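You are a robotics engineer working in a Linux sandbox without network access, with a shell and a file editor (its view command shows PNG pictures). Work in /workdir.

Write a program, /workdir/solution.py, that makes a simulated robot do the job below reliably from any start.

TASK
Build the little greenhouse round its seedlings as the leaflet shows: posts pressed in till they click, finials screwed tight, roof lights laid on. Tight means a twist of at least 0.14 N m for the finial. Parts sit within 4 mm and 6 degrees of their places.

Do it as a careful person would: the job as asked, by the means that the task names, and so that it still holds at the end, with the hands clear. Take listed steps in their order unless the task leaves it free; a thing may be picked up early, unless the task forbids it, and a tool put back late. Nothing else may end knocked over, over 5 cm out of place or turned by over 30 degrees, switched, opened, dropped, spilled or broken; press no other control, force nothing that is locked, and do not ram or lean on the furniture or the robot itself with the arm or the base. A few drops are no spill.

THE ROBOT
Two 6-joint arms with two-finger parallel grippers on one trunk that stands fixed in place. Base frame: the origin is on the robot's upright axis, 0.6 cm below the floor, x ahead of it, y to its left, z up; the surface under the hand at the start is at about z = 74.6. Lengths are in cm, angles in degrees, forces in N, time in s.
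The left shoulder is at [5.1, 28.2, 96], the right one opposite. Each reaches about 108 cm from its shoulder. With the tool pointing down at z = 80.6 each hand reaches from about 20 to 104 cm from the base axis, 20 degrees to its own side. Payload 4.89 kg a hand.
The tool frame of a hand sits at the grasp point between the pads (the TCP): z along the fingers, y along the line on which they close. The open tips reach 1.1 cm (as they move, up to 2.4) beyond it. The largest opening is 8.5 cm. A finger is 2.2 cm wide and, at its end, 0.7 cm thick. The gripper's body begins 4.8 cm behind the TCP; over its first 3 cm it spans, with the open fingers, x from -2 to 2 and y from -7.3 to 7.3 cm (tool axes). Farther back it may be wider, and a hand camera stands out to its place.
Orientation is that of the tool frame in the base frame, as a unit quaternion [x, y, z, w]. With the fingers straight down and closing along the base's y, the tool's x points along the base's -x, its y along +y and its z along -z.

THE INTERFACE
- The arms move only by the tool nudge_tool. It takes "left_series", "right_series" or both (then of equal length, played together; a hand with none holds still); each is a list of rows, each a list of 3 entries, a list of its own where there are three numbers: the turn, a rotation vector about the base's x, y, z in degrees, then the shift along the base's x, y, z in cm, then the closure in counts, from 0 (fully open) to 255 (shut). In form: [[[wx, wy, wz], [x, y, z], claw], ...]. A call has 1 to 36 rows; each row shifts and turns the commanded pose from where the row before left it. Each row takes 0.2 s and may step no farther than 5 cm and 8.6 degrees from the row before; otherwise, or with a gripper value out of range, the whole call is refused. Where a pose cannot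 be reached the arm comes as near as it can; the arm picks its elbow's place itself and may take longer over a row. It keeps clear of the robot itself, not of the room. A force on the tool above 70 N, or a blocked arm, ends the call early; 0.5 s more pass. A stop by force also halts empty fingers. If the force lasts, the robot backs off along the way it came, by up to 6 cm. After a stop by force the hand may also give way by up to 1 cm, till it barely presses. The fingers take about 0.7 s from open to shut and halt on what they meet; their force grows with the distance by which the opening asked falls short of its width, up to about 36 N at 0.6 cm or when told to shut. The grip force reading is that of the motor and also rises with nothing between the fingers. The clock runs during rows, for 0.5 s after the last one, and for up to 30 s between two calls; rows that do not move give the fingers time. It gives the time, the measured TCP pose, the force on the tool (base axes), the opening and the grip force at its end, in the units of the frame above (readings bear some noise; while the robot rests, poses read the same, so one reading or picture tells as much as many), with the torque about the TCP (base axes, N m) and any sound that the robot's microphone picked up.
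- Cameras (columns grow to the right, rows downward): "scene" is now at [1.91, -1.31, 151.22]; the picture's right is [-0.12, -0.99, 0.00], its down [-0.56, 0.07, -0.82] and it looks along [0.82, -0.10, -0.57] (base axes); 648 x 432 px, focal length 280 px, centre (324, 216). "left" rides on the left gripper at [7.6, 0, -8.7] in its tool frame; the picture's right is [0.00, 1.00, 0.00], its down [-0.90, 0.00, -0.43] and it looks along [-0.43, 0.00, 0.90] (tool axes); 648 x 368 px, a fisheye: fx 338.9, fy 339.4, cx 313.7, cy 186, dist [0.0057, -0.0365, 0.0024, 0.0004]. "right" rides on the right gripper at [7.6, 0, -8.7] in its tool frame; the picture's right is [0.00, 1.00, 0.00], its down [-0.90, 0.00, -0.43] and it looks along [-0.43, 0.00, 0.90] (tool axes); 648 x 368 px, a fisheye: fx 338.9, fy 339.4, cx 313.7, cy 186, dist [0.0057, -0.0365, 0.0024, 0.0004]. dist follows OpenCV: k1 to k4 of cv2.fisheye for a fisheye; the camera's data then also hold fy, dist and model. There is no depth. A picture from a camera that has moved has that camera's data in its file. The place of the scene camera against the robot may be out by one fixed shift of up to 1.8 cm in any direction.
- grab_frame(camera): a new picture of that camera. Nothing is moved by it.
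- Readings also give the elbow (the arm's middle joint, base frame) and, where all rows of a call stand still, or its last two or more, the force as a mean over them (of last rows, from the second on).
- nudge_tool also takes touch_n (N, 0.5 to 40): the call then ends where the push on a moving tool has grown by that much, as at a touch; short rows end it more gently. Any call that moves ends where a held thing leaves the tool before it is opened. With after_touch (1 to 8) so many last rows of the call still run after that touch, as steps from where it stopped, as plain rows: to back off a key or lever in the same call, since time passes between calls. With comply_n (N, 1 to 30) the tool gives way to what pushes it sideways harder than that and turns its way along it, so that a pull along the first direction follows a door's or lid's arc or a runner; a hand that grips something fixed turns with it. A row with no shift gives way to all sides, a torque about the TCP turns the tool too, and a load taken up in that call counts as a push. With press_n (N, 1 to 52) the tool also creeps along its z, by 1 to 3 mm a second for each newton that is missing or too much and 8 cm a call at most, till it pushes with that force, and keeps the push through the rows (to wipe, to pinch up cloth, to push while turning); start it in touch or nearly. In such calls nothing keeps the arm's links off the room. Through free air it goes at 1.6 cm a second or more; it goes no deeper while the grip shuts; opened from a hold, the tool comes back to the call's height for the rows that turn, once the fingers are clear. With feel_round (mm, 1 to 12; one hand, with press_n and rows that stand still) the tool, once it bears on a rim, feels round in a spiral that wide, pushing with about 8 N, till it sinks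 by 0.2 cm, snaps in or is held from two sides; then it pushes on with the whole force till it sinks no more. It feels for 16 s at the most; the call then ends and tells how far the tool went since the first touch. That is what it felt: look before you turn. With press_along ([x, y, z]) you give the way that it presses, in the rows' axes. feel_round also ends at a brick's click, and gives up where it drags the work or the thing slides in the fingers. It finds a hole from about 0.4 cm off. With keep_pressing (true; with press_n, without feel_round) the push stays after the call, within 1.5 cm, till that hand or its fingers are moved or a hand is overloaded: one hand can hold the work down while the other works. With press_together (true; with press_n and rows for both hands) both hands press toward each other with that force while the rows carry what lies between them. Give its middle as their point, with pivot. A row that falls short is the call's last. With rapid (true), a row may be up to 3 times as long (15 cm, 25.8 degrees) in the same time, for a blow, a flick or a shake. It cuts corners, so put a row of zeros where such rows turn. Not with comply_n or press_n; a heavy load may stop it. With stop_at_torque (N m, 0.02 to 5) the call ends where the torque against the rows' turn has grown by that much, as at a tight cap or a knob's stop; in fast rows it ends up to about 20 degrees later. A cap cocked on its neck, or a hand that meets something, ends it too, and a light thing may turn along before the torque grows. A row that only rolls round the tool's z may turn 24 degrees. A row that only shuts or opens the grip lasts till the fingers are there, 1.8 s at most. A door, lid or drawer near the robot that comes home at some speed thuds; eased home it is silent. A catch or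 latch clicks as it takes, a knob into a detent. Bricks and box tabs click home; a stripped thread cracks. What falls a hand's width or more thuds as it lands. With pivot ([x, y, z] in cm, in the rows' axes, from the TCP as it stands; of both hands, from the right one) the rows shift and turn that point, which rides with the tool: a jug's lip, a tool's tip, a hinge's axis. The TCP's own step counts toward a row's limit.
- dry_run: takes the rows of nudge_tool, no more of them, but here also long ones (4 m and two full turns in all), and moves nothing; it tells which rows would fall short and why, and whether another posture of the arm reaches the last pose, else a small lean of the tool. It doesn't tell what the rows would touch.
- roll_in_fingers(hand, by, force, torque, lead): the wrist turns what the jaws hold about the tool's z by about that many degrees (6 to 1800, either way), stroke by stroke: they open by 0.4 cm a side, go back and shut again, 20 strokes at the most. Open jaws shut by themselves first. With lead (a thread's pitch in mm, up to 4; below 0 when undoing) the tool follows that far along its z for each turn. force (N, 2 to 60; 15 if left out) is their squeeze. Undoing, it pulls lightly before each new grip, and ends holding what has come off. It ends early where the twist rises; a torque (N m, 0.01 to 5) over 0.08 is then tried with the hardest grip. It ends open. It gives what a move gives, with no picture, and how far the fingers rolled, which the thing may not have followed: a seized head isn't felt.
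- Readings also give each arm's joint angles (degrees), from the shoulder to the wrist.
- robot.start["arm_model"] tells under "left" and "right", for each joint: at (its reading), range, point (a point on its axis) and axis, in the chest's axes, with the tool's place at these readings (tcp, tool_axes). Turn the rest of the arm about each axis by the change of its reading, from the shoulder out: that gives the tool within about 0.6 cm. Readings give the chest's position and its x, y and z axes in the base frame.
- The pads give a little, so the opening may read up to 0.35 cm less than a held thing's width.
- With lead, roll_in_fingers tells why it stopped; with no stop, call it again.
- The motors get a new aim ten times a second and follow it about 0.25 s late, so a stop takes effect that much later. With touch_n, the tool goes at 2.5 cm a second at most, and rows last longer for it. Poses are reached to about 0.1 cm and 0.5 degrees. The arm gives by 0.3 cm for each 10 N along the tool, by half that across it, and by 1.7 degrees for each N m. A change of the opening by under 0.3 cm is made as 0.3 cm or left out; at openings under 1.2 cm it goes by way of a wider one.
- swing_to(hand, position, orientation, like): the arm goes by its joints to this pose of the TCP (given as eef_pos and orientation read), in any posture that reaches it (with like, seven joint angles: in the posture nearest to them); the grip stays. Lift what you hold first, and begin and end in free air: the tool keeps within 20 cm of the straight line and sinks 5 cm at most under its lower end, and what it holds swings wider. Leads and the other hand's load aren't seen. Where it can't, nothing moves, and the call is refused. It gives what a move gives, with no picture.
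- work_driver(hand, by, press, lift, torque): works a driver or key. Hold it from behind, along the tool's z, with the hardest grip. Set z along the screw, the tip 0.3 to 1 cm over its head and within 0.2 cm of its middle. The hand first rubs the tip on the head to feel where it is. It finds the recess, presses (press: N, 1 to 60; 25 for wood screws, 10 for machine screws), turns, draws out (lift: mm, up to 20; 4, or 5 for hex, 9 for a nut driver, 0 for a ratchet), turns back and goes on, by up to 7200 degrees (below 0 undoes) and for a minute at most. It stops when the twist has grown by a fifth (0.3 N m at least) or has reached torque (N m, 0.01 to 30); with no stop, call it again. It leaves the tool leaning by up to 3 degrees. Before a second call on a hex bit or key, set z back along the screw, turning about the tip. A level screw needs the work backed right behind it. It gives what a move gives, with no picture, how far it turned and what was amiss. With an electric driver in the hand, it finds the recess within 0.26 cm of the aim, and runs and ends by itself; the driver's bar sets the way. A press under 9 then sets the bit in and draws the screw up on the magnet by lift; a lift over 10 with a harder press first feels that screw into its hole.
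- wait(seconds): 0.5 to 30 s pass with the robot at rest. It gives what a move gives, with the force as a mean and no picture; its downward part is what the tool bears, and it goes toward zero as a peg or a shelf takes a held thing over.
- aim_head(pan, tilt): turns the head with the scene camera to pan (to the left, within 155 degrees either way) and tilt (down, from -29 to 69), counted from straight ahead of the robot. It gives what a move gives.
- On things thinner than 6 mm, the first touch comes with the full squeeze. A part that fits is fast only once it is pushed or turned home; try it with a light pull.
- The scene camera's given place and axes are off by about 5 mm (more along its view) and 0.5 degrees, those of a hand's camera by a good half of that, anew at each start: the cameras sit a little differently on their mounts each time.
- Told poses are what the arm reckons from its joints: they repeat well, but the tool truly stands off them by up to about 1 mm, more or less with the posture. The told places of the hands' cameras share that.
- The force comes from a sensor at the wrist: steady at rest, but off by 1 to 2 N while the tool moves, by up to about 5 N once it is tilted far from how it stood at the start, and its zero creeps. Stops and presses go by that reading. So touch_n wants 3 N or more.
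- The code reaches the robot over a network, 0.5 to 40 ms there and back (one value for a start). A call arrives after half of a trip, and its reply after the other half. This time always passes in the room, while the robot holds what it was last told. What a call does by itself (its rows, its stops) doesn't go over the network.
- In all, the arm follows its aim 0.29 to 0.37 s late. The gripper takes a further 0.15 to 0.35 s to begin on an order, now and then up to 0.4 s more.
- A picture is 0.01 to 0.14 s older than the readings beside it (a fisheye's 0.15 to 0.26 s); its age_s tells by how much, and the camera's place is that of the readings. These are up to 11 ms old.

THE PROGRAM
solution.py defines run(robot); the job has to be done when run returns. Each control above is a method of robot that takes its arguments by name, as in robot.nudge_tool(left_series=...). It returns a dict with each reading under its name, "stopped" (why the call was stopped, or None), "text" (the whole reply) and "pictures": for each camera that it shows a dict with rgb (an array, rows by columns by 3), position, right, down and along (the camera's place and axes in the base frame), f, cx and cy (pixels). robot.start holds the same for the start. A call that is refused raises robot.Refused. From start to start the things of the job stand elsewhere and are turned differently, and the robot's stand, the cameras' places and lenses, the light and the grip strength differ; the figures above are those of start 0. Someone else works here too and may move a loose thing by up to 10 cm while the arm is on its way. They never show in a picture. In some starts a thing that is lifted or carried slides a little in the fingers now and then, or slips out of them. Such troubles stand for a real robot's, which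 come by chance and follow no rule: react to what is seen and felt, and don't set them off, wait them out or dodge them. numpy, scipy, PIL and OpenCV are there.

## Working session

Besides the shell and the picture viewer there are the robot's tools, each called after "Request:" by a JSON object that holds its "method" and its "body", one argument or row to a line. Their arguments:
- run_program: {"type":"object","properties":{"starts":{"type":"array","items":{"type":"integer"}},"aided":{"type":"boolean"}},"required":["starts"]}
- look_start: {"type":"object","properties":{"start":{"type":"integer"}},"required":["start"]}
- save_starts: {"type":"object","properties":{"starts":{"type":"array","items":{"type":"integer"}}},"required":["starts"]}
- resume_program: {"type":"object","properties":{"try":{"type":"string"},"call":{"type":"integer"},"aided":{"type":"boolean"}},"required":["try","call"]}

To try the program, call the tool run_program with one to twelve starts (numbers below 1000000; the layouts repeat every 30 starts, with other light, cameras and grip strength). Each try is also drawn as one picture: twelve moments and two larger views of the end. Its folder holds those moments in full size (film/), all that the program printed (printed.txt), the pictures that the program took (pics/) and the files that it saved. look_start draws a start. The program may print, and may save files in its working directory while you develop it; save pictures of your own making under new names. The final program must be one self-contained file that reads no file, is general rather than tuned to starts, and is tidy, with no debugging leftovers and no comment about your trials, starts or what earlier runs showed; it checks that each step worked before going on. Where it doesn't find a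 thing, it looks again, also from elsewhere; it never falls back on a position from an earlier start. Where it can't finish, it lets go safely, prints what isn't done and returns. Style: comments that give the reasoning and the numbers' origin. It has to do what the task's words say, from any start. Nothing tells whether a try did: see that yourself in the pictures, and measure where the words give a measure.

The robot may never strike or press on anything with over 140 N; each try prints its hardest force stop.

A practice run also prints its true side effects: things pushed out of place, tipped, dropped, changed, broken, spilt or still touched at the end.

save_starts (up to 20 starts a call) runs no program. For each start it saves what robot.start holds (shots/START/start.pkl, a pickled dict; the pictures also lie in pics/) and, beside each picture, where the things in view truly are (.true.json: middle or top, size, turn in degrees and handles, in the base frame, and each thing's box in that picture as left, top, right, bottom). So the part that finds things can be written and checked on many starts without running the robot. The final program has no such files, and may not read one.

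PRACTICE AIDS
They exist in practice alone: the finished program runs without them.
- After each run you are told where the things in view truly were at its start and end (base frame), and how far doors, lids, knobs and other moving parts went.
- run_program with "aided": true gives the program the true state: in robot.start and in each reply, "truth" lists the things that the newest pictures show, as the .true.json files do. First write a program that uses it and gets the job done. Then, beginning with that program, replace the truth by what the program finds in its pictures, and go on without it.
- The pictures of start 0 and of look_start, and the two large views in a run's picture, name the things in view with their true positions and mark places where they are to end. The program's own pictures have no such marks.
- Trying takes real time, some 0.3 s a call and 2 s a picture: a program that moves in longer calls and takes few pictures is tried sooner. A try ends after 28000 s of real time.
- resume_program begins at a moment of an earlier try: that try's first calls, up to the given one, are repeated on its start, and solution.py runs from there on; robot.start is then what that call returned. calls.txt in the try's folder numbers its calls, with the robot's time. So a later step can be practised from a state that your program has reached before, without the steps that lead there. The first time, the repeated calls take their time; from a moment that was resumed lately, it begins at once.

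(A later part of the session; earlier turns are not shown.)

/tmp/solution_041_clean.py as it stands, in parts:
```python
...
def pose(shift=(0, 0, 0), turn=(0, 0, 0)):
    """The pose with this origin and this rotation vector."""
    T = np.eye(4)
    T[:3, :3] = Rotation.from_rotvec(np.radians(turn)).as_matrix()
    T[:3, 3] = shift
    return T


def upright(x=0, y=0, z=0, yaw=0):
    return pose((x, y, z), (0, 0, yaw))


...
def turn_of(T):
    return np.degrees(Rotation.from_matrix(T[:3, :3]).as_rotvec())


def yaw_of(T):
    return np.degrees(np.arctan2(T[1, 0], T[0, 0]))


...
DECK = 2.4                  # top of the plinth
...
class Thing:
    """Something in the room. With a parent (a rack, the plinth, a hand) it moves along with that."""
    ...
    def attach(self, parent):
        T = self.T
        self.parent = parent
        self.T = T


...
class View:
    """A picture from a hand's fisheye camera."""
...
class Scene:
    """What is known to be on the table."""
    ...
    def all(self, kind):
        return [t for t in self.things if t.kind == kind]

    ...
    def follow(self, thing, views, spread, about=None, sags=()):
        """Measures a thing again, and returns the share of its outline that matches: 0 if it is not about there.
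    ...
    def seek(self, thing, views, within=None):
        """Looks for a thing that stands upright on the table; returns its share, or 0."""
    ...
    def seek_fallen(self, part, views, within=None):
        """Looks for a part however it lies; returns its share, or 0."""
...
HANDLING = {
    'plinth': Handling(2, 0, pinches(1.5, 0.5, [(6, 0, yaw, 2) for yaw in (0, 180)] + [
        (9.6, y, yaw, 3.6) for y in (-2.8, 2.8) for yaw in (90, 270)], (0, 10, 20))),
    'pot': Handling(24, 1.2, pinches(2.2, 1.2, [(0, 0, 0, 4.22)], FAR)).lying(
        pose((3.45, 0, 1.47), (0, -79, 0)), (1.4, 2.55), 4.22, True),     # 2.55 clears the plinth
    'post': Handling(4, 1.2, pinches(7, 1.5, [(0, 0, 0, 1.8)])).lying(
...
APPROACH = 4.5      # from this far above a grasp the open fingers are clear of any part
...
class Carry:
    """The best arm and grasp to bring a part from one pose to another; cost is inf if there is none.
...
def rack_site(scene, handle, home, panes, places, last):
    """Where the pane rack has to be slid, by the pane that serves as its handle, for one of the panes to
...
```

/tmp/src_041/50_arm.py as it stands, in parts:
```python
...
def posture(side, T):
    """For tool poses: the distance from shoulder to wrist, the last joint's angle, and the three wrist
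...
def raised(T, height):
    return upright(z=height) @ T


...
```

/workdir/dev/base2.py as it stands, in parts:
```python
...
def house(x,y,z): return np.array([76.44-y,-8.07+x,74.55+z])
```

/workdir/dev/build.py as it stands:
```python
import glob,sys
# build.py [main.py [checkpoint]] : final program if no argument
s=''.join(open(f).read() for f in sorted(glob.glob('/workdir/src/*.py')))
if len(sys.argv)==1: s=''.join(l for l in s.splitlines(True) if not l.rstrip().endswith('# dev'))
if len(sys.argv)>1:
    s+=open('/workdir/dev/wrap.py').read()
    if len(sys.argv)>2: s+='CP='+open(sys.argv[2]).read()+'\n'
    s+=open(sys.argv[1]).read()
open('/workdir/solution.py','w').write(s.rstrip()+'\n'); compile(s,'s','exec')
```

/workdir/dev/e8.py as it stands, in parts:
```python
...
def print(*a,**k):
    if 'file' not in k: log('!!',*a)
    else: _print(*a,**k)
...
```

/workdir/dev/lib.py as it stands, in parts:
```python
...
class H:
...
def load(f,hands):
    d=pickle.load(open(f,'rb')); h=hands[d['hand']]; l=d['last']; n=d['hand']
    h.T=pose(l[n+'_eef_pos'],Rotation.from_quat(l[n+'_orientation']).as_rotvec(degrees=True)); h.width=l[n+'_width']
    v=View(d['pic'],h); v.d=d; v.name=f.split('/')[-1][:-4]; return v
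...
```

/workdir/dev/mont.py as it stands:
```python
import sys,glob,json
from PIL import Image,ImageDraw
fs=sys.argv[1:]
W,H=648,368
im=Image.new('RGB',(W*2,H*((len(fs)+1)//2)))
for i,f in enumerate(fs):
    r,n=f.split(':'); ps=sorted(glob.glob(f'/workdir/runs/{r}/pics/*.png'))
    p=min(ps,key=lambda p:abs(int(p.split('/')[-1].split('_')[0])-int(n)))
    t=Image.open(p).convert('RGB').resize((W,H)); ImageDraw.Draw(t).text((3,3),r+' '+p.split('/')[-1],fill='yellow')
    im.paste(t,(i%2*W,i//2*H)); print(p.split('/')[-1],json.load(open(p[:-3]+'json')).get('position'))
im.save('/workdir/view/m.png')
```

```bash
cd /workdir && python dev/build.py dev/e4.py && cat dev/e4.py dev/wrap.py dev/drop.sh
```

```text
_run=run; _print=print
def print(*a,**k):
    if 'file' not in k: log('!!',*a)
    else: _print(*a,**k)
_pers=Builder.persist
def _p(self,step,*a):
    checkpoint(self,step.__name__); return _pers(self,step,*a)
Builder.persist=_p
def run(robot):
    _run(Spy(robot))

# ================= development wrapper (not part of the final program)
import pickle as _pk, base64 as _b64, time as _time, zlib as _z
np.set_printoptions(precision=2,suppress=True,linewidth=200)
_LOG=open('log.txt','w')
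def log(*a): print(*a,file=_LOG,flush=True)
class Spy:
    def __init__(s,robot,n=0):
        s._r=robot; s.Refused=robot.Refused; s.n=n; s.start=robot.start; s._f=open('calls.pkl','wb')
        if 'left_eef_pos' not in s.start: s.start=s.wait(seconds=.5)
        _pk.dump(('start',{},{k:v for k,v in s.start.items() if k!='pictures'}),s._f)
    def __getattr__(s,name):
        def call(**k):
            r=getattr(s._r,name)(**k); s.n+=1; q=dict(r)
            if name=='grab_frame':
                p=dict(r['pictures'][k['camera']]); p['rgb']=cv2.imencode('.png',p['rgb'])[1]; q['pictures']={k['camera']:p}
                r['pictures'][k['camera']]['n']=s.n; log(s.n,'look',k['camera']); s.truth=r.get('truth')
            else:
                q.pop('pictures',None)
                h=k.get('hand') or ('left' if 'left_series' in k else 'right'); rows=k.get(h+'_series',[])
                extra=[x.replace("the force on the tool changed by as much as was asked; the commanded pose now lies on the row's line, as far along as the tool got",'TOUCH').replace("the force on the tool changed by as much as was asked; the commanded pose now lies on the row's line, as far along as th",'TOUCH')[:200] for x in r['text'].split('\n') if not x.startswith(('left_','right_','chest','head','time','left joints','right joints'))]
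                log(s.n,name[:5],h[0],len(rows),np.sum([a[1] for a in rows],0) if rows else '',rows[-1][2] if rows else '',{a:b for a,b in k.items() if 'series' not in a and a!='hand'} or '','t',r['time'],'p',r[h+'_eef_pos'],'F',r[h+'_force'],'T',r[h+'_wrist_torque'],'w',r[h+'_width'],*extra)
            _pk.dump((name,k,q),s._f); s._f.flush()
            return r
        return call
_vi=View.__init__
def _v(self,picture,hand): _vi(self,picture,hand); self.name=str(picture.get('n'))
View.__init__=_v
_refit=refit; _FITS=open('fits.pkl','wb')
def refit(thing,views,things,spread,about=None):
    state=[(t.kind,t.T,things.index(t.parent) if t.parent in things else None) for t in things]
    b=thing.T; A=pose(b[:3,3]) if about is None else about
    f=_refit(thing,views,things,spread,about); D=inv(A)@thing.T@inv(b)@A; change=np.array([*D[:3,3],*turn_of(D)])
    if len(views)<=3:
        v=views[0]; log('   fit',v.name,thing.kind,'held' if isinstance(thing.parent,Hand) else '',change,'share %.2f'%f)
        _pk.dump(dict(n=int(v.name),ns=[int(w.name) for w in views],share=f,change=change,state=state,index=things.index(thing),spread=spread,about=about,mount=v.hand.mount,hand=v.hand.name,T=v.fingers.T,width=v.hand.width,after=thing.T),_FITS); _FITS.flush()
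    return f
def _trace(cls,name):
    fn=getattr(cls,name)
    def w(self,*a,**k):
        log('>>',name,*[x if isinstance(x,str) else x.kind+str(x.T[:3,3]) if isinstance(x,Thing) else '%s|%.0f'%(x[:3,3],yaw_of(x)) if np.shape(x)==(4,4) else '%s tilt %.0f cost %.1f'%(x.arm,x.grasp.tilt,x.cost) if isinstance(x,Carry) and x.cost<np.inf else '' for x in a])
        return fn(self,*a,**k)
    setattr(cls,name,w)
for _n in ('survey','find_again','grasp','insert','set_aside','put_down','slide','install','let_go','drag'): _trace(Builder,_n)
def checkpoint(b,name):
    th=b.scene.things; up=lambda t: t.parent.name if isinstance(t.parent,Hand) else th.index(t.parent) if t.parent else None
    d=dict(n=b.hands['left'].robot.n,things=[(t.kind,t.local.tolist(),up(t)) for t in th],busy=b.busy,hands={n:(h.mount.tolist(),h.closure) for n,h in b.hands.items()})
    open('cp_%d.txt'%d['n'],'w').write(repr(d)); log('## checkpoint',b.hands['left'].robot.n,name)
def restore(robot,d):
    b=Builder(Spy(robot,d['n'])); th=b.scene.things=[Thing(k,np.array(T)) for k,T,p in d['things']]; b.scene.table=th[0]; b.house=th[1]; b.busy=d['busy']
    for t,(k,T,p) in zip(th,d['things']):
        if isinstance(p,str): t.parent=b.hands[p]; b.hands[p].load=t
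        elif p: t.parent=th[p]
    for n,(m,c) in d['hands'].items(): b.hands[n].mount=np.array(m); b.hands[n].closure=c
    return b
#!/bin/bash
# drop.sh "python settings"
(cat /workdir/dev/e6.py; echo "$1") > /tmp/e6.py; python /workdir/dev/build.py /tmp/e6.py
```

Request:
{"method": "run_program", "body": {
  "starts": [734,731],
  "aided": true
}}

```text
start 734: the program ran to its end; ended at 1194 s after 495 calls; force stops 0; side effects: none; picture: runs/044_start734/film.png
truly, at the start (base frame, cm): greenhouse plinth middle [80.1, 5.1, 74.6], turned 110.0 degrees; potted seedling middle [74.6, -14.6, 76.5], turned -178.0 degrees; potted seedling middle [68.7, -19.7, 76.5], turned 10.0 degrees; potted seedling middle [68.0, -28.6, 76.5], turned -15.0 degrees; potted seedling middle [67.6, -43.2, 76.5], turned 177.0 degrees; potted seedling middle [92.8, -14.4, 76.5], turned -93.0 degrees; long pane middle [95.4, 33.1, 78.9], turned -88.0 degrees; short pane middle [86.4, 32.7, 78.9], turned -88.0 degrees; long pane middle [90.9, 32.9, 78.9], turned -88.0 degrees; short pane middle [81.9, 32.5, 78.9], turned -88.0 degrees; gable middle [60.8, 42.0, 76.7], turned -1.0 degrees; roof light middle [83.6, -23.6, 74.8], turned -82.0 degrees; gable middle [65.7, 30.9, 76.7], turned 7.0 degrees; roof light middle [95.3, -29.6, 74.8], turned 92.0 degrees; ridge beam middle [63.6, 4.6, 73.9], turned -78.0 degrees; corner post middle [74.9, 40.1, 80.0], turned -87.0 degrees
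truly, at the end (base frame, cm): greenhouse plinth middle [80.0, 5.1, 74.6], turned 111.0 degrees; potted seedling middle [84.7, 0.5, 77.7], turned -173.0 degrees; potted seedling middle [80.0, 5.1, 77.7], turned -14.0 degrees; potted seedling middle [79.6, -1.5, 77.7], turned -133.0 degrees; potted seedling middle [75.3, 9.7, 77.7], turned -103.0 degrees; long pane middle [74.1, 2.9, 80.7], turned -69.0 degrees; short pane middle [83.4, -4.1, 80.7], turned -159.0 degrees; long pane middle [85.8, 7.3, 80.7], turned -69.0 degrees; short pane middle [76.6, 14.3, 80.7], turned -159.0 degrees; gable middle [76.5, 14.2, 89.1], turned -69.0 degrees; roof light middle [84.6, 6.8, 89.2], turned -69.0 degrees; gable middle [83.4, -4.0, 89.1], turned 111.0 degrees; roof light middle [75.3, 3.4, 89.2], turned -69.0 degrees; ridge beam middle [80.0, 5.1, 91.0], turned 111.0 degrees; corner post middle [89.4, -1.9, 80.6], turned 110.0 degrees; corner post middle [82.4, 16.5, 80.6], turned -160.0 degrees

start 731: the program ran to its end; ended at 1546 s after 677 calls; force stops 0; side effects: none; picture: runs/044_start731/film.png
truly, at the start (base frame, cm): greenhouse plinth middle [92.7, -2.6, 75.2], turned 93.0 degrees; potted seedling middle [68.9, -24.7, 77.1], turned -177.0 degrees; potted seedling middle [76.9, 3.7, 77.1], turned 40.0 degrees; potted seedling middle [66.5, -31.4, 77.1], turned 180.0 degrees; potted seedling middle [77.8, -36.6, 77.1], turned -41.0 degrees; potted seedling middle [72.8, -17.6, 77.1], turned -118.0 degrees; long pane middle [98.0, 26.8, 79.5], turned -96.0 degrees; short pane middle [89.0, 27.8, 79.5], turned -96.0 degrees; long pane middle [93.5, 27.3, 79.5], turned -96.0 degrees; short pane middle [84.5, 28.3, 79.5],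 turned -96.0 degrees; gable middle [65.3, 30.9, 77.3], turned -12.0 degrees; roof light middle [86.2, -30.1, 75.4], turned -91.0 degrees; gable middle [71.9, 31.6, 77.3], turned -3.0 degrees; roof light middle [102.5, -28.2, 75.4], turned -102.0 degrees; ridge beam middle [68.3, 9.2, 74.5], turned 102.0 degrees; corner post middle [77.5, 37.2, 80.6], turned -89.0 degrees
truly, at the end (base frame, cm): greenhouse plinth middle [77.6, 2.9, 75.2], turned 79.0 degrees; potted seedling middle [73.8, -2.4, 78.3], turned 172.0 degrees; potted seedling middle [76.0, 9.4, 78.3], turned 31.0 degrees; potted seedling middle [81.4, 8.3, 78.3], turned -153.0 degrees; potted seedling middle [79.3, -3.5, 78.3], turned -81.0 degrees; potted seedling middle [77.7, 3.0, 78.3], turned -113.0 degrees; long pane middle [71.4, 4.2, 81.3], turned -101.0 degrees; short pane middle [75.8, -6.7, 81.3], turned 169.0 degrees; long pane middle [83.8, 1.8, 81.3], turned -101.0 degrees; short pane middle [79.4, 12.5, 81.3], turned 169.0 degrees; gable middle [75.7, -6.6, 89.7], turned -101.0 degrees; roof light middle [72.7, 3.8, 89.8], turned -101.0 degrees; gable middle [79.5, 12.5, 89.7], turned -101.0 degrees; roof light middle [82.5, 1.9, 89.8], turned -101.0 degrees; ridge beam middle [77.5, 3.0, 91.6], turned -101.0 degrees; corner post middle [85.6, 11.4, 81.2], turned 169.0 degrees
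```

```bash
cd /workdir && python dev/sum.py 044 | head -2; python dev/mont.py 043_start734:291 043_start734:293 043_start734:303 043_start734:305 043_start734:307 043_start734:309; grep -n -E "^>>|^##" runs/044_start734/log.txt | grep -A12 -m1 "place_rack"; grep -n -E "^>>|^##" runs/044_start734/log.txt | grep -E "pane|rack"; cat dev/lib.py | head -40
```

```text
731 31:beam has slipped out | 294:post does not click | 479:short pane does not go in | 481:stopped in row 18 (left hand): force on tool changed by as much as was asked; commanded pose now lies on row's | 486:feel_round short pane 9.67 | 2171T | 2143T | 676:BUILT
734 66:pot is not where it was | 2175T | 2151T | 494:BUILT
291_left.png [94.86, 46.41, 99.96]
293_left.png [94.66, 46.38, 96.48]
303_left.png [81.09, 32.93, 114.81]
305_left.png [76.04, 44.96, 116.01]
307_left.png [80.67, 21.01, 111.76]
309_left.png [81.43, 34.03, 114.84]
495:## checkpoint 222 place_rack
496:>> slide pane rack[88.55 32.73 73.31] short pane[81.81 32.46 73.91] [88.55 32.73 73.31]|-88
497:## checkpoint 222 w
498:>> install long pane [ 0.  -6.3  2.4]|0
499:>> grasp long pane[90.8  32.82 73.91] left tilt 0 cost 1.0
511:>> insert  [ 0.  -6.3  2.4]|0
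539:>> let_go  plinth[79.99  5.06 73.31]
547:## checkpoint 251 place_rack
548:>> slide pane rack[88.55 32.73 73.31] short pane[81.81 32.46 73.91] [88.55 32.73 73.31]|-88
549:## checkpoint 251 w
550:>> install long pane [0.  6.3 2.4]|0
551:>> grasp long pane[95.3  33.   73.91] left tilt 0 cost 1.9
562:>> insert  [0.  6.3 2.4]|0
495:## checkpoint 222 place_rack
496:>> slide pane rack[88.55 32.73 73.31] short pane[81.81 32.46 73.91] [88.55 32.73 73.31]|-88
498:>> install long pane [ 0.  -6.3  2.4]|0
499:>> grasp long pane[90.8  32.82 73.91] left tilt 0 cost 1.0
547:## checkpoint 251 place_rack
548:>> slide pane rack[88.55 32.73 73.31] short pane[81.81 32.46 73.91] [88.55 32.73 73.31]|-88
550:>> install long pane [0.  6.3 2.4]|0
551:>> grasp long pane[95.3  33.   73.91] left tilt 0 cost 1.9
597:## checkpoint 279 place_rack
598:>> slide pane rack[88.55 32.73 73.31] short pane[81.81 32.46 73.91] [88.55 32.73 73.31]|-88
600:>> install short pane [-9.8  0.   2.4]|90
601:>> grasp short pane[86.3  32.64 73.91] left tilt 10 cost 3.3
646:## checkpoint 306 place_rack
647:>> slide pane rack[88.55 32.73 73.31] short pane[81.81 32.46 73.91] [88.55 32.73 73.31]|-88
649:>> install short pane [9.8 0.  2.4]|90
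650:>> grasp short pane[81.81 32.46 73.91] left tilt 0 cost 0.5
import glob,pickle,json,os,sys,time
for _f in sorted(glob.glob('/workdir/src/*.py')): exec(compile(open(_f).read(),_f,'exec'))
from PIL import Image
def log(*a): pass
for _k in list(SHAPES): SHAPES["junk "+_k]=SHAPES[_k]
np.set_printoptions(precision=3,suppress=True,linewidth=200)
class H:
    def __init__(s,name,mount=None): s.tint=None; s.name=name; s.mount=np.eye(4) if mount is None else mount
def load(f,hands):
    d=pickle.load(open(f,'rb')); h=hands[d['hand']]; l=d['last']; n=d['hand']
    h.T=pose(l[n+'_eef_pos'],Rotation.from_quat(l[n+'_orientation']).as_rotvec(degrees=True)); h.width=l[n+'_width']
    v=View(d['pic'],h); v.d=d; v.name=f.split('/')[-1][:-4]; return v
def hands0(): return {'left':H('left',np.load('/workdir/dev/mL0.npy')),'right':H('right',np.load('/workdir/dev/mR0.npy'))}
def hands(): return {'left':H('left'),'right':H('right')}
def overlay(v,outlines,s=2,crop=None,gam=.75):
    im=(255*(v.rgb/255.)**gam).astype(np.uint8)
    os_=[o for o in outlines if o.view is v and len(o.points)]
    if crop and os_:
        P=np.vstack([o.pixels for o in os_]); c=(P.min(0)+P.max(0))/2; W,Hh=crop
        s=min(8,W/(np.ptp(P[:,0])+24),Hh/(np.ptp(P[:,1])+24)); off=np.array([W/2,Hh/2])-c*s
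    elif crop: W,Hh=crop; s=W/648; off=np.zeros(2)
    else: W,Hh=int(648*s),int(368*s); off=np.zeros(2)
    im=cv2.warpAffine(im,np.array([[s,0,off[0]],[0,s,off[1]]]),(W,Hh),flags=cv2.INTER_CUBIC)
    for o in os_:
        d=o.offsets(); w=(o.strength*np.exp(-.5*((o.places-d[:,None])/.8)**2)).max(1)
        for p,k in zip(v.project(apply(o.thing.T,o.points))*s+off,w):
            cv2.circle(im,(int(p[0]*16),int(p[1]*16)),20,(0,255,255) if k>.15 else (255,0,255),-1,cv2.LINE_AA,4)
    cv2.putText(im,getattr(v,'name',''),(3,14),0,.5,(255,255,0),1)
    return im
def save(ims,cols,f='/workdir/view/m.png'):
    Hh=max(i.shape[0] for i in ims);W=max(i.shape[1] for i in ims)
    ims=[np.pad(i,((0,Hh-i.shape[0]),(0,W-i.shape[1]),(0,0))) for i in ims]
    while len(ims)%cols: ims.append(ims[0]*0)
    Image.fromarray(np.vstack([np.hstack(ims[i:i+cols]) for i in range(0,len(ims),cols)])).save(f)
def truths(s):
    seen={}
    for f in glob.glob(f'/workdir/shots/{s}/pics/*.true.json'):
        for t in json.load(open(f))['things']: seen[(t['name'],tuple(np.round(t['centre'])))]=t
    for f in glob.glob(f'/workdir/runs/007_start{s}/S*.pkl'):
        for t in pickle.load(open(f,'rb'))['truth'] or []: seen[(t['name'],tuple(np.round(t['centre'])))]=t
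```

View /workdir/view/m.png

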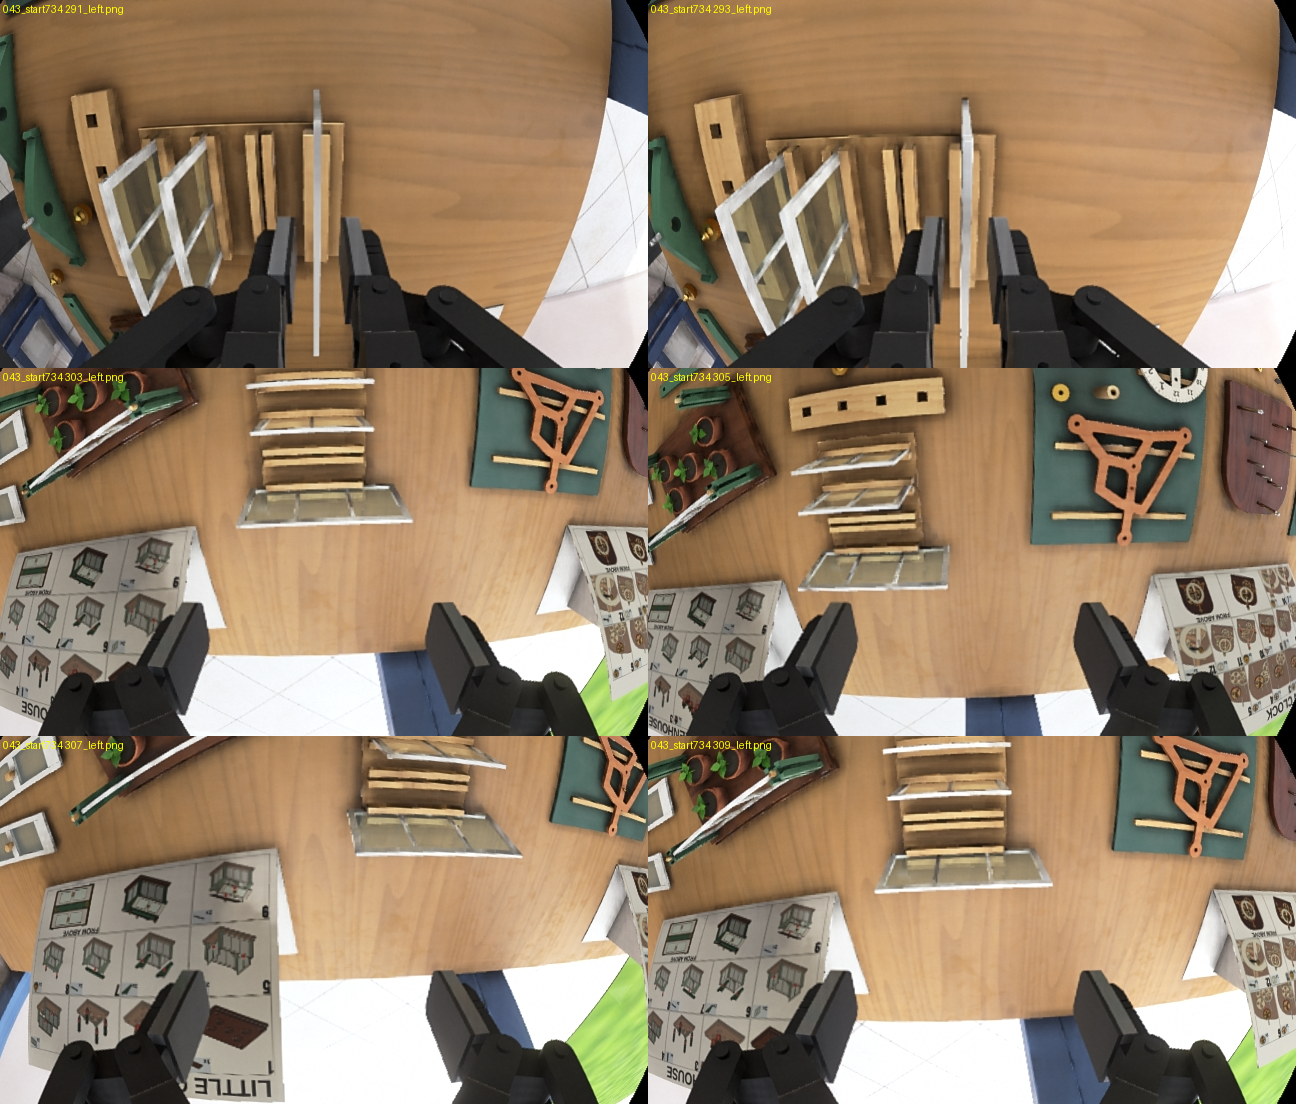

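```bash
cd /workdir && cat runs/043_start734/pics/303_left.json; sed -n 1,45p src/30_edges.py; cat src/35_fallen.py; grep -n "RACKS" -A6 src/20_shapes.py | head -30; grep -n "pane rack" -A3 src/20_shapes.py | head
```

```text
{"position": [81.09, 32.93, 114.81], "right": [-0.0018, 1.0, 0.0036], "down": [0.8609, -0.0003, 0.5087], "along": [0.5087, 0.0041, -0.8609], "f": 338.9, "cx": 313.7, "cy": 186.0, "fy": 339.4, "dist": [0.0057, -0.0365, 0.0024, 0.0004], "model": "fisheye", "age_s": 0.172}
# ---------------------------------------------------------------- measuring by outlines

TRUST = np.array([0.25, 1, 1], np.float32)      # hue counts for more than brightness
MIX = np.array([[1 / 3, 1, 0], [1 / 3, -1, 1], [1 / 3, 0, -1]], np.float32) * TRUST
BLACK = 12      # added to each channel, so that the grain of dark pixels has no hue
SHADES = np.array(list(COLOURS.values())) * TRUST
# The glossy skirting serves only as a background; solids of later paints are too rough even for that.
VAGUE = PAINTS.index('skirting')


class View:
    """A picture from a hand's fisheye camera."""

    def __init__(self, picture, hand):
        self.hand, self.rgb = hand, np.ascontiguousarray(picture['rgb'])
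        axes = np.column_stack([picture['right'], picture['down'], picture['along']])
        self.told = pose(picture['position'], turn_of(axes))
        self.focal = np.array([picture['f'], picture['fy']])
        self.centre = np.array([picture['cx'], picture['cy']])
        self.lens = [*picture['dist'][::-1], 1]
        self.fingers = Thing('fingers', hand.T, shape=fingers_shape(hand.width))
        self.image = np.log(cv2.GaussianBlur(self.rgb.astype(np.float32), (0, 0), 0.7) + BLACK) @ MIX
        if hand.tint is None:       # the faces of the black pads, still open and empty, tell it roughly
            pads = [(x, i * hand.width / 2, z) for i in BOTH for x in (-0.3, 0.2, 0.7) for z in np.linspace(-2, 0.3, 9)]
            hand.tint = (np.median(self.colours(apply(hand.T, pads)), axis=0) - COLOURS['black']) * (0, 1, 1)
        self.image -= hand.tint
        # The table top serves as the grey card for the exposure and the rest of the colour cast.
        for _ in range(2):
            tint = (self.image[::4, ::4] - SHADES[0]).reshape(-1, 3)
            tint = tint[(abs(tint) < (0.25, 0.09, 0.09)).all(1)]
            if len(tint) > 500:
                self.image -= np.median(tint, axis=0)

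    @property
    def T(self):
        return self.told @ self.hand.mount

    def project(self, points):
        local = apply(inv(self.T), points)
        radius = np.hypot(local[..., 0], local[..., 1]) + 1e-9
        angle = np.minimum(np.arctan2(radius, local[..., 2]), 1.4)
        scale = angle * np.polyval(self.lens, angle ** 2) / radius
        return local[..., :2] * scale[..., None] * self.focal + self.centre



# ---------------------------------------------------------------- finding a part that has fallen

def skin(shape, count=150):
    """Points spread evenly over a shape, their normals and their paints."""
    random, hits = np.random.default_rng(0), []
    for eye in shape.middle + 100 * unit(random.normal(size=(100, 3))):
        rays = unit(shape.middle + shape.radius * random.uniform(-1, 1, (100, 3)) - eye)
        depth, paint = shape.cast(eye, rays)
        hits += [[*(eye + d * ray), p] for ray, d, p in zip(rays, depth, paint) if d < np.inf]
    points, paints = np.hsplit(random.permutation(hits)[:count], [3])
    faces = abs(points @ shape.planes[:, :3].T + shape.planes[:, 3]).argmin(1)
    return points, shape.planes[faces, :3], paints[:, 0].astype(int)


def surprise(view, things):
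    """For every second pixel: how far off the known things are, and how much better than they each paint
    would explain its colour, from -1 to 1."""
    pixels = np.moveaxis(np.mgrid[:view.rgb.shape[0]:2, :view.rgb.shape[1]:2][::-1], 0, -1)
    depth, known = (a.reshape(pixels.shape[:2])
                    for a in cast([view.fingers, *things], view.T[:3, 3], view.rays(pixels.reshape(-1, 2))))
    misfits = 0.4
    for light in (1, 0.6, 0.35, 0.2):   # side faces are darker than tops
        shades = np.log(light * (np.exp(SHADES @ inv(MIX)) - BLACK) + BLACK) @ MIX
        misfit = norm(view.image[::2, ::2, None] - shades.astype(np.float32), axis=-1)
        misfits = np.minimum(misfits, misfit + 0.04 * (1 - light))
    gains = np.clip((np.take_along_axis(misfits, known[..., None], -1) - misfits) / 0.15, -1, 1)
    return depth, gains * (view.shows(pixels) & (known != PAINTS.index('other')))[..., None]


def tumbled_poses(scene, part, views, centre, span):
    """Poses in any attitude, within `span` of `centre`, in which a part would cover what nothing else explains."""
    points, normals, paints = skin(part.shape)
    points, corners = points - part.shape.middle, part.shape.corners - part.shape.middle
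    surprises = [surprise(view, scene.others(part)) for view in views]
    random = np.random.default_rng(0)

    def score(middles, turns, lenience):
        R = turns.as_matrix()
        middles[:, 2] = np.maximum(middles[:, 2], scene.level - (R[:, 2] @ corners.T).min(1))
        where, facing = middles[:, None] + points @ R.transpose(0, 2, 1), normals @ R.transpose(0, 2, 1)
        total = 0
        for view, (depth, gains) in zip(views, surprises):
            column, row = np.clip(np.rint(view.project(where) / 2), 0, np.array(depth.shape[::-1]) - 1).astype(int).T
            sight = view.T[:3, 3] - where
            area = np.maximum(dot(facing, unit(sight)), 0) * (norm(sight, axis=-1) < depth[row.T, column.T])
            total += (area * np.maximum(gains[row.T, column.T, paints], lenience - 1)).mean(1)
        return 4 * total / len(views)       # on average a quarter of a surface faces the eye

    # Many blind throws first; the best of them then climb to the pose that suits them best.
    count = int(10 * span[0] * span[1]) + 2000
    middles = np.column_stack([centre[:2] + span * random.uniform(-1, 1, (count, 2)),
                               scene.level + random.exponential(2, count)])
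    quaternions = random.normal(size=(count, 4))
    quaternions[::3, :2] = 0        # it may well have landed upright
    turns = Rotation.from_quat(quaternions)
    best = np.argsort(-score(middles, turns, 1))[:40]
    for reach in np.geomspace(1, 0.04, 40):
        picks = np.repeat(best, 16)
        jolts = reach * random.normal(size=(len(picks), 6)) * (np.arange(len(picks)) % 16 / 15)[:, None]
        middles = middles[picks] + 1.5 * jolts[:, :3]
        turns = Rotation.from_rotvec(2 / part.shape.radius * jolts[:, 3:]) * turns[picks]
        scores = score(middles, turns, reach ** 2)
        best = 16 * np.arange(len(best)) + scores.reshape(-1, 16).argmax(1)
    return [(scores[i], pose(middles[i], turns[i].as_rotvec(degrees=True)) @ pose(-part.shape.middle))
            for i in sorted(best, key=lambda i: -scores[i])]

68:RACKS = {'post rack': [('post', upright(x, 0, 1.7)) for x in (-7.5, -2.5, 2.5, 7.5)],
69-         'pane rack': [('short pane' if y < 0 else 'long pane', upright(0, y, 0.6)) for y in SLOTS]}
70-RACKED = ('post', 'long pane', 'short pane')
71-
72-
73-def tip_reach(width):
74-    """How far the finger tips stand beyond the TCP: they swing on links 5.7 cm long."""
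17:SLOTS = (-6.75, -2.25, 2.25, 6.75)                                      # in the pane rack
18-DECK = 2.4                  # top of the plinth
19-EAVES = DECK + 10           # top of the posts
20-RIDGE = EAVES + 4.7         # top of the gables
--
57:    'pane rack': Shape(box('table', 6.5, 9, (0, 0.6)),
58-                       *[box('table', 6, (y - 1.1, y + 1.1), (0, 2.4)) for y in SLOTS]),
59-    # From the middle of its foot; only the lowest strip is looked for.
60-    'leaflet': Shape(slab('paper', [(0, 0), (1.6, 0), (1.6, 4)], 20.5),
--
```

```bash
cd /workdir && cat > dev/t54.py <<'E'
exec(open('/workdir/dev/lib.py').read())
d=eval(open('/workdir/runs/044_start734/cp_251.txt').read())
def scene_of(d):
    s=Scene(); th=s.things=[Thing(k,np.array(T)) for k,T,p in d['things']]; s.table=th[0]
    for t,(k,T,p) in zip(th,d['things']):
        if p: t.parent=th[p]
    return s
def view(run,n,h):
    p=json.load(open(f'/workdir/runs/{run}/pics/{n}_{h.name}.json')); p['rgb']=np.array(Image.open(f'/workdir/runs/{run}/pics/{n}_{h.name}.png').convert('RGB'))
    C=pose(p['position'],turn_of(np.column_stack([p['right'],p['down'],p['along']])))
    h.T=C@inv(pose((7.6,0,-8.7),turn_of(np.column_stack([(0,1,0),(-.9,0,-.43),(-.43,0,.9)])))); h.width=8.5
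    return View(p,h)
h=H('left',np.array(d['hands']['left'][0]))
views=[view('043_start734',n,h) for n in (303,305,307)]
if __name__=='__main__':
    s=scene_of(d); house=s.things[1]
    pane=[t for t in s.all('long pane') if t.parent is not house][0]; L=pane.local; rack=pane.parent
    goal=house.T@upright(0,6.3,DECK)
    for dx in (0,-.5,-1,-2,-3,1,2):
        pane.local=L@upright(dx); c=Carry(s,pane,pane.T,goal,building=True)
        handle=min(s.all('short pane'),key=lambda p:p.local[1,3])
        site=rack_site(s,handle,rack.T,[pane],np.array([goal]),False)
        print('shift',dx,pane.T[:2,3],'cost',c.cost,'site',None if site is None else (site[:2,3]-rack.T[:2,3],yaw_of(inv(rack.T)@site)))
    for dx in (-1,-.5,0,.5,1,1.5,2,3,-2,-3,-4):
        pane.local=L@upright(dx); sh=s.follow(pane,views,(0.15,0.15,0,1.2,1.2,1)); print('prior off',dx+1,'share %.2f'%sh,pane.middle)
    pane.local=L@upright(2); pane.attach(None); b=pane.T
    print('seek',s.seek(pane,views,18),pane.middle); pane.T=b
    print('fallen',s.seek_fallen(pane,views,18),pane.middle,pane.T[:3,2])
E
python dev/t54.py
```

```text
shift 0 [95.296 32.997] cost 2.638364893198018 site (array([0., 0.]), np.float64(-6.035712369414035e-16))
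shift -0.5 [95.276 33.497] cost 2.6140509665012406 site (array([0., 0.]), np.float64(-6.035712369414035e-16))
shift -1 [95.256 33.996] cost 2.591892224550252 site (array([0., 0.]), np.float64(-6.035712369414035e-16))
shift -2 [95.217 34.996] cost 2.5538437187671708 site (array([0., 0.]), np.float64(-6.035712369414035e-16))
shift -3 [95.177 35.995] cost 2.5238673508167313 site (array([0., 0.]), np.float64(-6.035712369414035e-16))
shift 1 [95.336 31.998] cost 2.6936790764331864 site (array([0., 0.]), np.float64(-6.035712369414035e-16))
shift 2 [95.375 30.999] cost 2.7583163797855423 site (array([0., 0.]), np.float64(-6.035712369414035e-16))
prior off 0 share 0.98 [95.634 33.942 78.81 ]
prior off 0.5 share 0.99 [95.63  33.938 78.81 ]
prior off 1 share 0.99 [95.633 33.931 78.81 ]
prior off 1.5 share 0.89 [95.63  33.941 78.81 ]
prior off 2 share 0.88 [95.63  33.941 78.81 ]
prior off 2.5 share 0.00 [95.355 31.498 78.815]
prior off 3 share 0.00 [95.375 30.999 78.815]
prior off 4 share 0.00 [95.415 30.    78.815]
prior off -1 share 0.98 [95.632 33.951 78.81 ]
prior off -2 share 0.89 [95.627 33.945 78.81 ]
prior off -3 share 0.00 [95.138 36.994 78.815]
seek 0 [95.375 30.999 78.815]
fallen 0.9859735592483505 [95.626 33.941 78.808] [0.046 0.    0.999]
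```

```bash
cd /workdir && cat > dev/t55.py <<'E'
__name__='x'; exec(open('/workdir/dev/t54.py').read())
s=scene_of(d); house=s.things[1]
pane=[t for t in s.all('long pane') if t.parent is not house][0]; L=pane.local; rack=pane.parent
goal=house.T@upright(0,6.3,DECK)
s.follow(pane,views,(0.15,0.15,0,1.2,1.2,1)); M=pane.T
handle=min(s.all('short pane'),key=lambda p:p.local[1,3])
for name,T in (('measured',M),('straightened',upright(*M[:3,3],yaw_of(M)))):
    pane.T=T; c=Carry(s,pane,pane.T,goal,building=True)
    site=rack_site(s,handle,rack.T,[pane],np.array([goal]),False)
    print(name,T[:3,3],T[:3,2],'cost',c.cost,'site',None if site is None else (site[:2,3]-rack.T[:2,3],yaw_of(inv(rack.T)@site)))
    print([posture(1,raised(T@HANDLING['long pane'].turns@g.T,APPROACH))[0] for g in HANDLING['long pane'].grasps])
E
python dev/t55.py; cat src/50_arm.py; sed -n 551,563p runs/044_start734/log.txt | cut -c1-200
```

```text
measured [95.42  33.919 73.912] [0.043 0.002 0.999] cost inf site (array([0., 0.]), np.float64(9.999999999999996))
[array([82.842, 81.358]), array([82.061, 81.69 ]), array([81.485, 81.983]), array([81.026, 82.253]), array([83.758, 81.173])]
straightened [95.42  33.919 73.912] [ 0. -0.  1.] cost 2.692864519357686 site (array([0., 0.]), np.float64(-6.035712369414035e-16))
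[array([81.334, 79.825]), array([80.55 , 80.175]), array([79.994, 80.505]), array([79.57 , 80.825]), array([82.269, 79.637])]

# ---------------------------------------------------------------- the arms

SIDES = {'left': 1, 'right': -1}
FULL_STRETCH = 80.8         # upper arm and forearm together are 81.7 long
DOWN = pose(turn=(0, 180, 0))


def arm_base(side):
    return np.array([6, 42 * side, 96])


def parked(side):
    """Where a hand waits while the other one works."""
    return upright(38, 32 * side, 106) @ DOWN


def posture(side, T):
    """For tool poses: the distance from shoulder to wrist, the last joint's angle, and the three wrist
    joints' places. The link lengths are those of the robot's arm model."""
    x, z = T[..., :3, 0], T[..., :3, 2]
    third = T[..., :3, 3] - 24.2 * z
    dx, dy = np.moveaxis((third - arm_base(side))[..., :2], -1, 0)
    swing = np.arctan2(dy, dx) + side * np.arcsin(np.minimum(1, 13.4 / np.hypot(dx, dy)))
    aside = np.stack([-np.sin(swing), np.cos(swing), 0 * swing], -1)
    back = unit(np.cross(aside, z))
    second = third + 10 * back
    first = second + 13.4 * side * aside
    roll = np.degrees(np.arctan2(dot(np.cross(back, x), z), dot(back, x)))
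    return norm(first - arm_base(side), axis=-1), roll, np.stack([first, second, third], -2)


def off_other_hand(side, wrist):
    """The gap between these wrist joints and the other hand, as it waits; their axes touch at 13 cm."""
    return norm(wrist[..., :2] - parked(-side)[:2, 3], axis=-1).min(-1) - 13


def raised(T, height):
    return upright(z=height) @ T


def within_reach(side, T):
    """The pose, drawn toward the shoulder if the arm is too short for it."""
    step = upright(*0.2 * unit((arm_base(side) - T[:3, 3])[:2]))
    for _ in range(300):
        if posture(side, T)[0] <= FULL_STRETCH:
            break
        T = step @ T
    return T


def between(side, start, end, step):
    """Poses along a straight line, no more than a row apart; the last joint keeps off its stop."""
    rolls = posture(side, start)[1], posture(side, end)[1]
    count = max(1, int(np.ceil(norm(end[:3, 3] - start[:3, 3]) / step)), int(abs(rolls[1] - rolls[0]) / 9))
    while True:
        way = [start]
        for share in np.arange(1, count + 1) / count:
            T = start + share * (end - start)
            z = T[:3, 2] = unit(T[:3, 2])
            wrist = posture(side, T)[2]
            x = apply(pose(turn=z * np.interp(share, (0, 1), rolls)), unit(wrist[1] - wrist[2]))
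            T[:3, :2] = np.column_stack([x, np.cross(z, x)])
            way.append(T)
        if all(norm(turn_of(b @ inv(a))) < 8.4 for a, b in zip(way, way[1:])):
            return way[1:]
        count += 1


def gripper_points(shut, opened):
    """Points on the fingers, between two openings, and half a cm outside the rest of the hand."""
    tip, y = tip_reach(shut), opened / 2
    fingers = [(x, b, z) for x in (-1.1, -0.4, 0.4, 1.1) for b, z in (
        (y, tip), (y + 0.8, tip), (y + 1.4, tip - 0.7), (y + 1.5, tip - 2.2))]
    links = [(x, b, z) for x in (-2.2, -0.8, 0.8, 2.2) for b, z in (
        (y + 0.8, tip - 3.7), (y + 2, tip - 3.6), (y + 3.4, tip - 3.8), (y / 2 + 5, -4), (7.2, -6.5))]
    body = [(4.3 * np.cos(a), 4.3 * np.sin(a), z) for a in np.arange(16) * np.pi / 8 for z in (-7.5, -12, -17)]
    # The camera's underside is covered closely, or a post's top could pass between its points.
    camera = [*itertools.product((-6.5, -5.6, -4.8, *np.linspace(4.9, 10.3, 7)), np.linspace(-2.8, 2.8, 7), [-7.4]),
              *itertools.product((-6.5, 10.3), np.linspace(-2.8, 2.8, 7), (-10, -12.5))]
    return np.array([(x, i * b, z) for x, b, z in fingers + links for i in BOTH] + body + camera)


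def room_round(things, side, T, points):
    """The least gap between the things and these points of the hand, the wrist or the forearm."""
    stretch, _, wrist = posture(side, T)
    elbow = (arm_base(side) + wrist[0]) / 2 + (0, 0, np.sqrt(max(0, FULL_STRETCH ** 2 - stretch ** 2)) / 2)
    spine = np.linspace([elbow, *wrist[:2]], wrist, 9).reshape(-1, 3)
    # The links are 3.9 cm in radius, and their caps stand out further.
    return min(gaps(things, apply(T, points)).min(), gaps(things, spine, 9.0).min() - 5.5, off_other_hand(side, wrist))


class Trouble(Exception):
    """A step has not worked."""


class GivenUp(Exception):
    """A step has failed too often."""


class Hand:
    def __init__(self, robot, name):
        self.robot, self.name, self.side = robot, name, SIDES[name]
        self.mount = np.eye(4)      # the camera's true pose against its told one,
        self.tint = None            # and its colour cast
        self.closure, self.sounds = 0, ''
        self.load = None            # what the fingers hold,
        self.grip = None            # its pose in them when last known,
        self.origin = None          # and the pose and parent that it was lifted from
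        self.note(robot.start)

    def note(self, reply):
        turn = Rotation.from_quat(reply[self.name + '_orientation']).as_rotvec(degrees=True)
        self.T = pose(reply[self.name + '_eef_pos'], turn)
        self.width = reply[self.name + '_width']
        self.sounds += str(reply.get('heard', ''))

    def order(self, control, **arguments):
        try:
            reply = getattr(self.robot, control)(**arguments)
        except self.robot.Refused as refusal:
            raise Trouble(f'the robot refuses: {refusal}') from None
        self.note(reply)
        return reply

    @property
    def empty(self):
        return self.width < 0.2     # half the thinnest part

    def play(self, way, **options):
        """Runs through the poses, a row each; returns why it stopped early, if so. The rows start from
        the measured pose, so every move also makes good what the one before missed."""
        rows = [[turn_of(b @ inv(a)).tolist(), (b - a)[:3, 3].tolist(), self.closure]
                for a, b in zip([self.T, *way], way)]
        for first in range(0, len(rows), 36):
            stopped = self.order('nudge_tool', **{self.name + '_series': rows[first:first + 36]}, **options)['stopped']
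            if self.load and (self.empty or 'left the tool' in str(stopped)):
                raise Trouble(f'the {self.load.kind} has slipped out')
            if stopped:
                return stopped

    def move(self, *stations, step=3.5, **care):
        """A move through free air, with a last row to come to rest in."""
        way = [T for a, b in zip([self.T, *stations], stations) for T in between(self.side, a, b, step)]
        stopped = self.play(way + way[-1:], **care)
        if stopped or norm((self.T - way[-1])[:3, 3]) > 3:
            raise Trouble(stopped or 'the arm falls short')

    def feel(self, goal, step=0.15, force=4):
        """A slow move that ends at a touch; says whether it touched."""
        stopped = self.play(between(self.side, self.T, goal, step), touch_n=force)
        if 'blocked' in str(stopped):
            raise Trouble(stopped)
        return bool(stopped)

    def feel_in(self, depth):
        """Feels round for the hole beside which the held part stands, and lowers it in."""
        self.play([self.T] * 2, press_n=8, feel_round=3, press_along=[0, 0, -1])
        self.move(raised(self.T, 0.5))      # takes off the 8 N that the arm has given way to
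        self.feel(raised(self.T, -depth - 0.8), 0.2, 6)

    def settle(self, goal, points=((0, 0, 0),), within=0.06):
        """Corrects until these points, in the tool's frame, are where the goal has them."""
        for _ in range(4):
            if norm((apply(goal, points) - apply(self.T, points)) * (1, 1, 0.4), axis=1).max() < within:
                break
            self.play(between(self.side, self.T, goal, 2))

    def ask_for(self, width):
        """Sets the opening that the fingers take up during the next move."""
        self.closure = int(np.clip(round(255 * (1 - width / 8.5)), 0, 255))

    def open_to(self, width):
        self.ask_for(width)
        self.play([self.T])

    def look(self):
        return View(self.robot.grab_frame(camera=self.name)['pictures'][self.name], self)

>> grasp long pane[95.3  33.   73.91] left tilt 0 cost 1.9
252 nudge l 14 [ 8.   16.36 -6.84] 201  t 433.1 p [95.13, 38.75, 91.43] F [0.2, -0.5, 0.9] T [0.07, 0.05, -0.01] w 1.79
253 look left
   fit 253 long pane  [ 0.05  0.03  0.    0.08 -0.16  0.12] share 0.83
254 nudge l 3 [-0.05  0.01 -3.56] 201  t 434.5 p [95.1, 38.77, 87.85] F [0.1, -0.3, 1.2] T [0.04, 0.03, 0.01] w 1.79
255 look left
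   fit 255 long pane  [-0.02 -0.03  0.   -0.17  0.07 -0.03] share 1.00
256 nudge l 2 [-0.02 -0.01  0.  ] 201  t 435.7 p [95.04, 38.74, 87.88] F [0.3, -0.4, 0.5] T [0.06, 0.07, 0.0] w 1.79
257 nudge l 12 [ 0.04  0.02 -4.53] 201 {'touch_n': 4} t 438.8 p [95.03, 38.75, 83.3] F [0.6, -0.4, 0.9] T [0.08, 0.12, 0.01] w 1.79
258 nudge l 1 [0. 0. 0.] 255  t 440.1 p [95.05, 38.75, 83.3] F [1.3, -0.1, 0.9] T [0.05, 0.08, 0.08] w 0.38
259 nudge l 5 [ 0.01 -0.02  4.51] 255  t 441.9 p [95.07, 38.74, 87.8] F [0.4, -0.6, -0.2] T [0.12, 0.08, 0.0] w 0.38
>> insert  [0.  6.3 2.4]|0
260 nudge l 17 [-22.93 -30.91  10.45] 255  t 446.2 p [72.04, 7.84, 98.28] F [0.9, -0.4, -0.2] T [0.08, 0.17, -0.01] w 0.38
```

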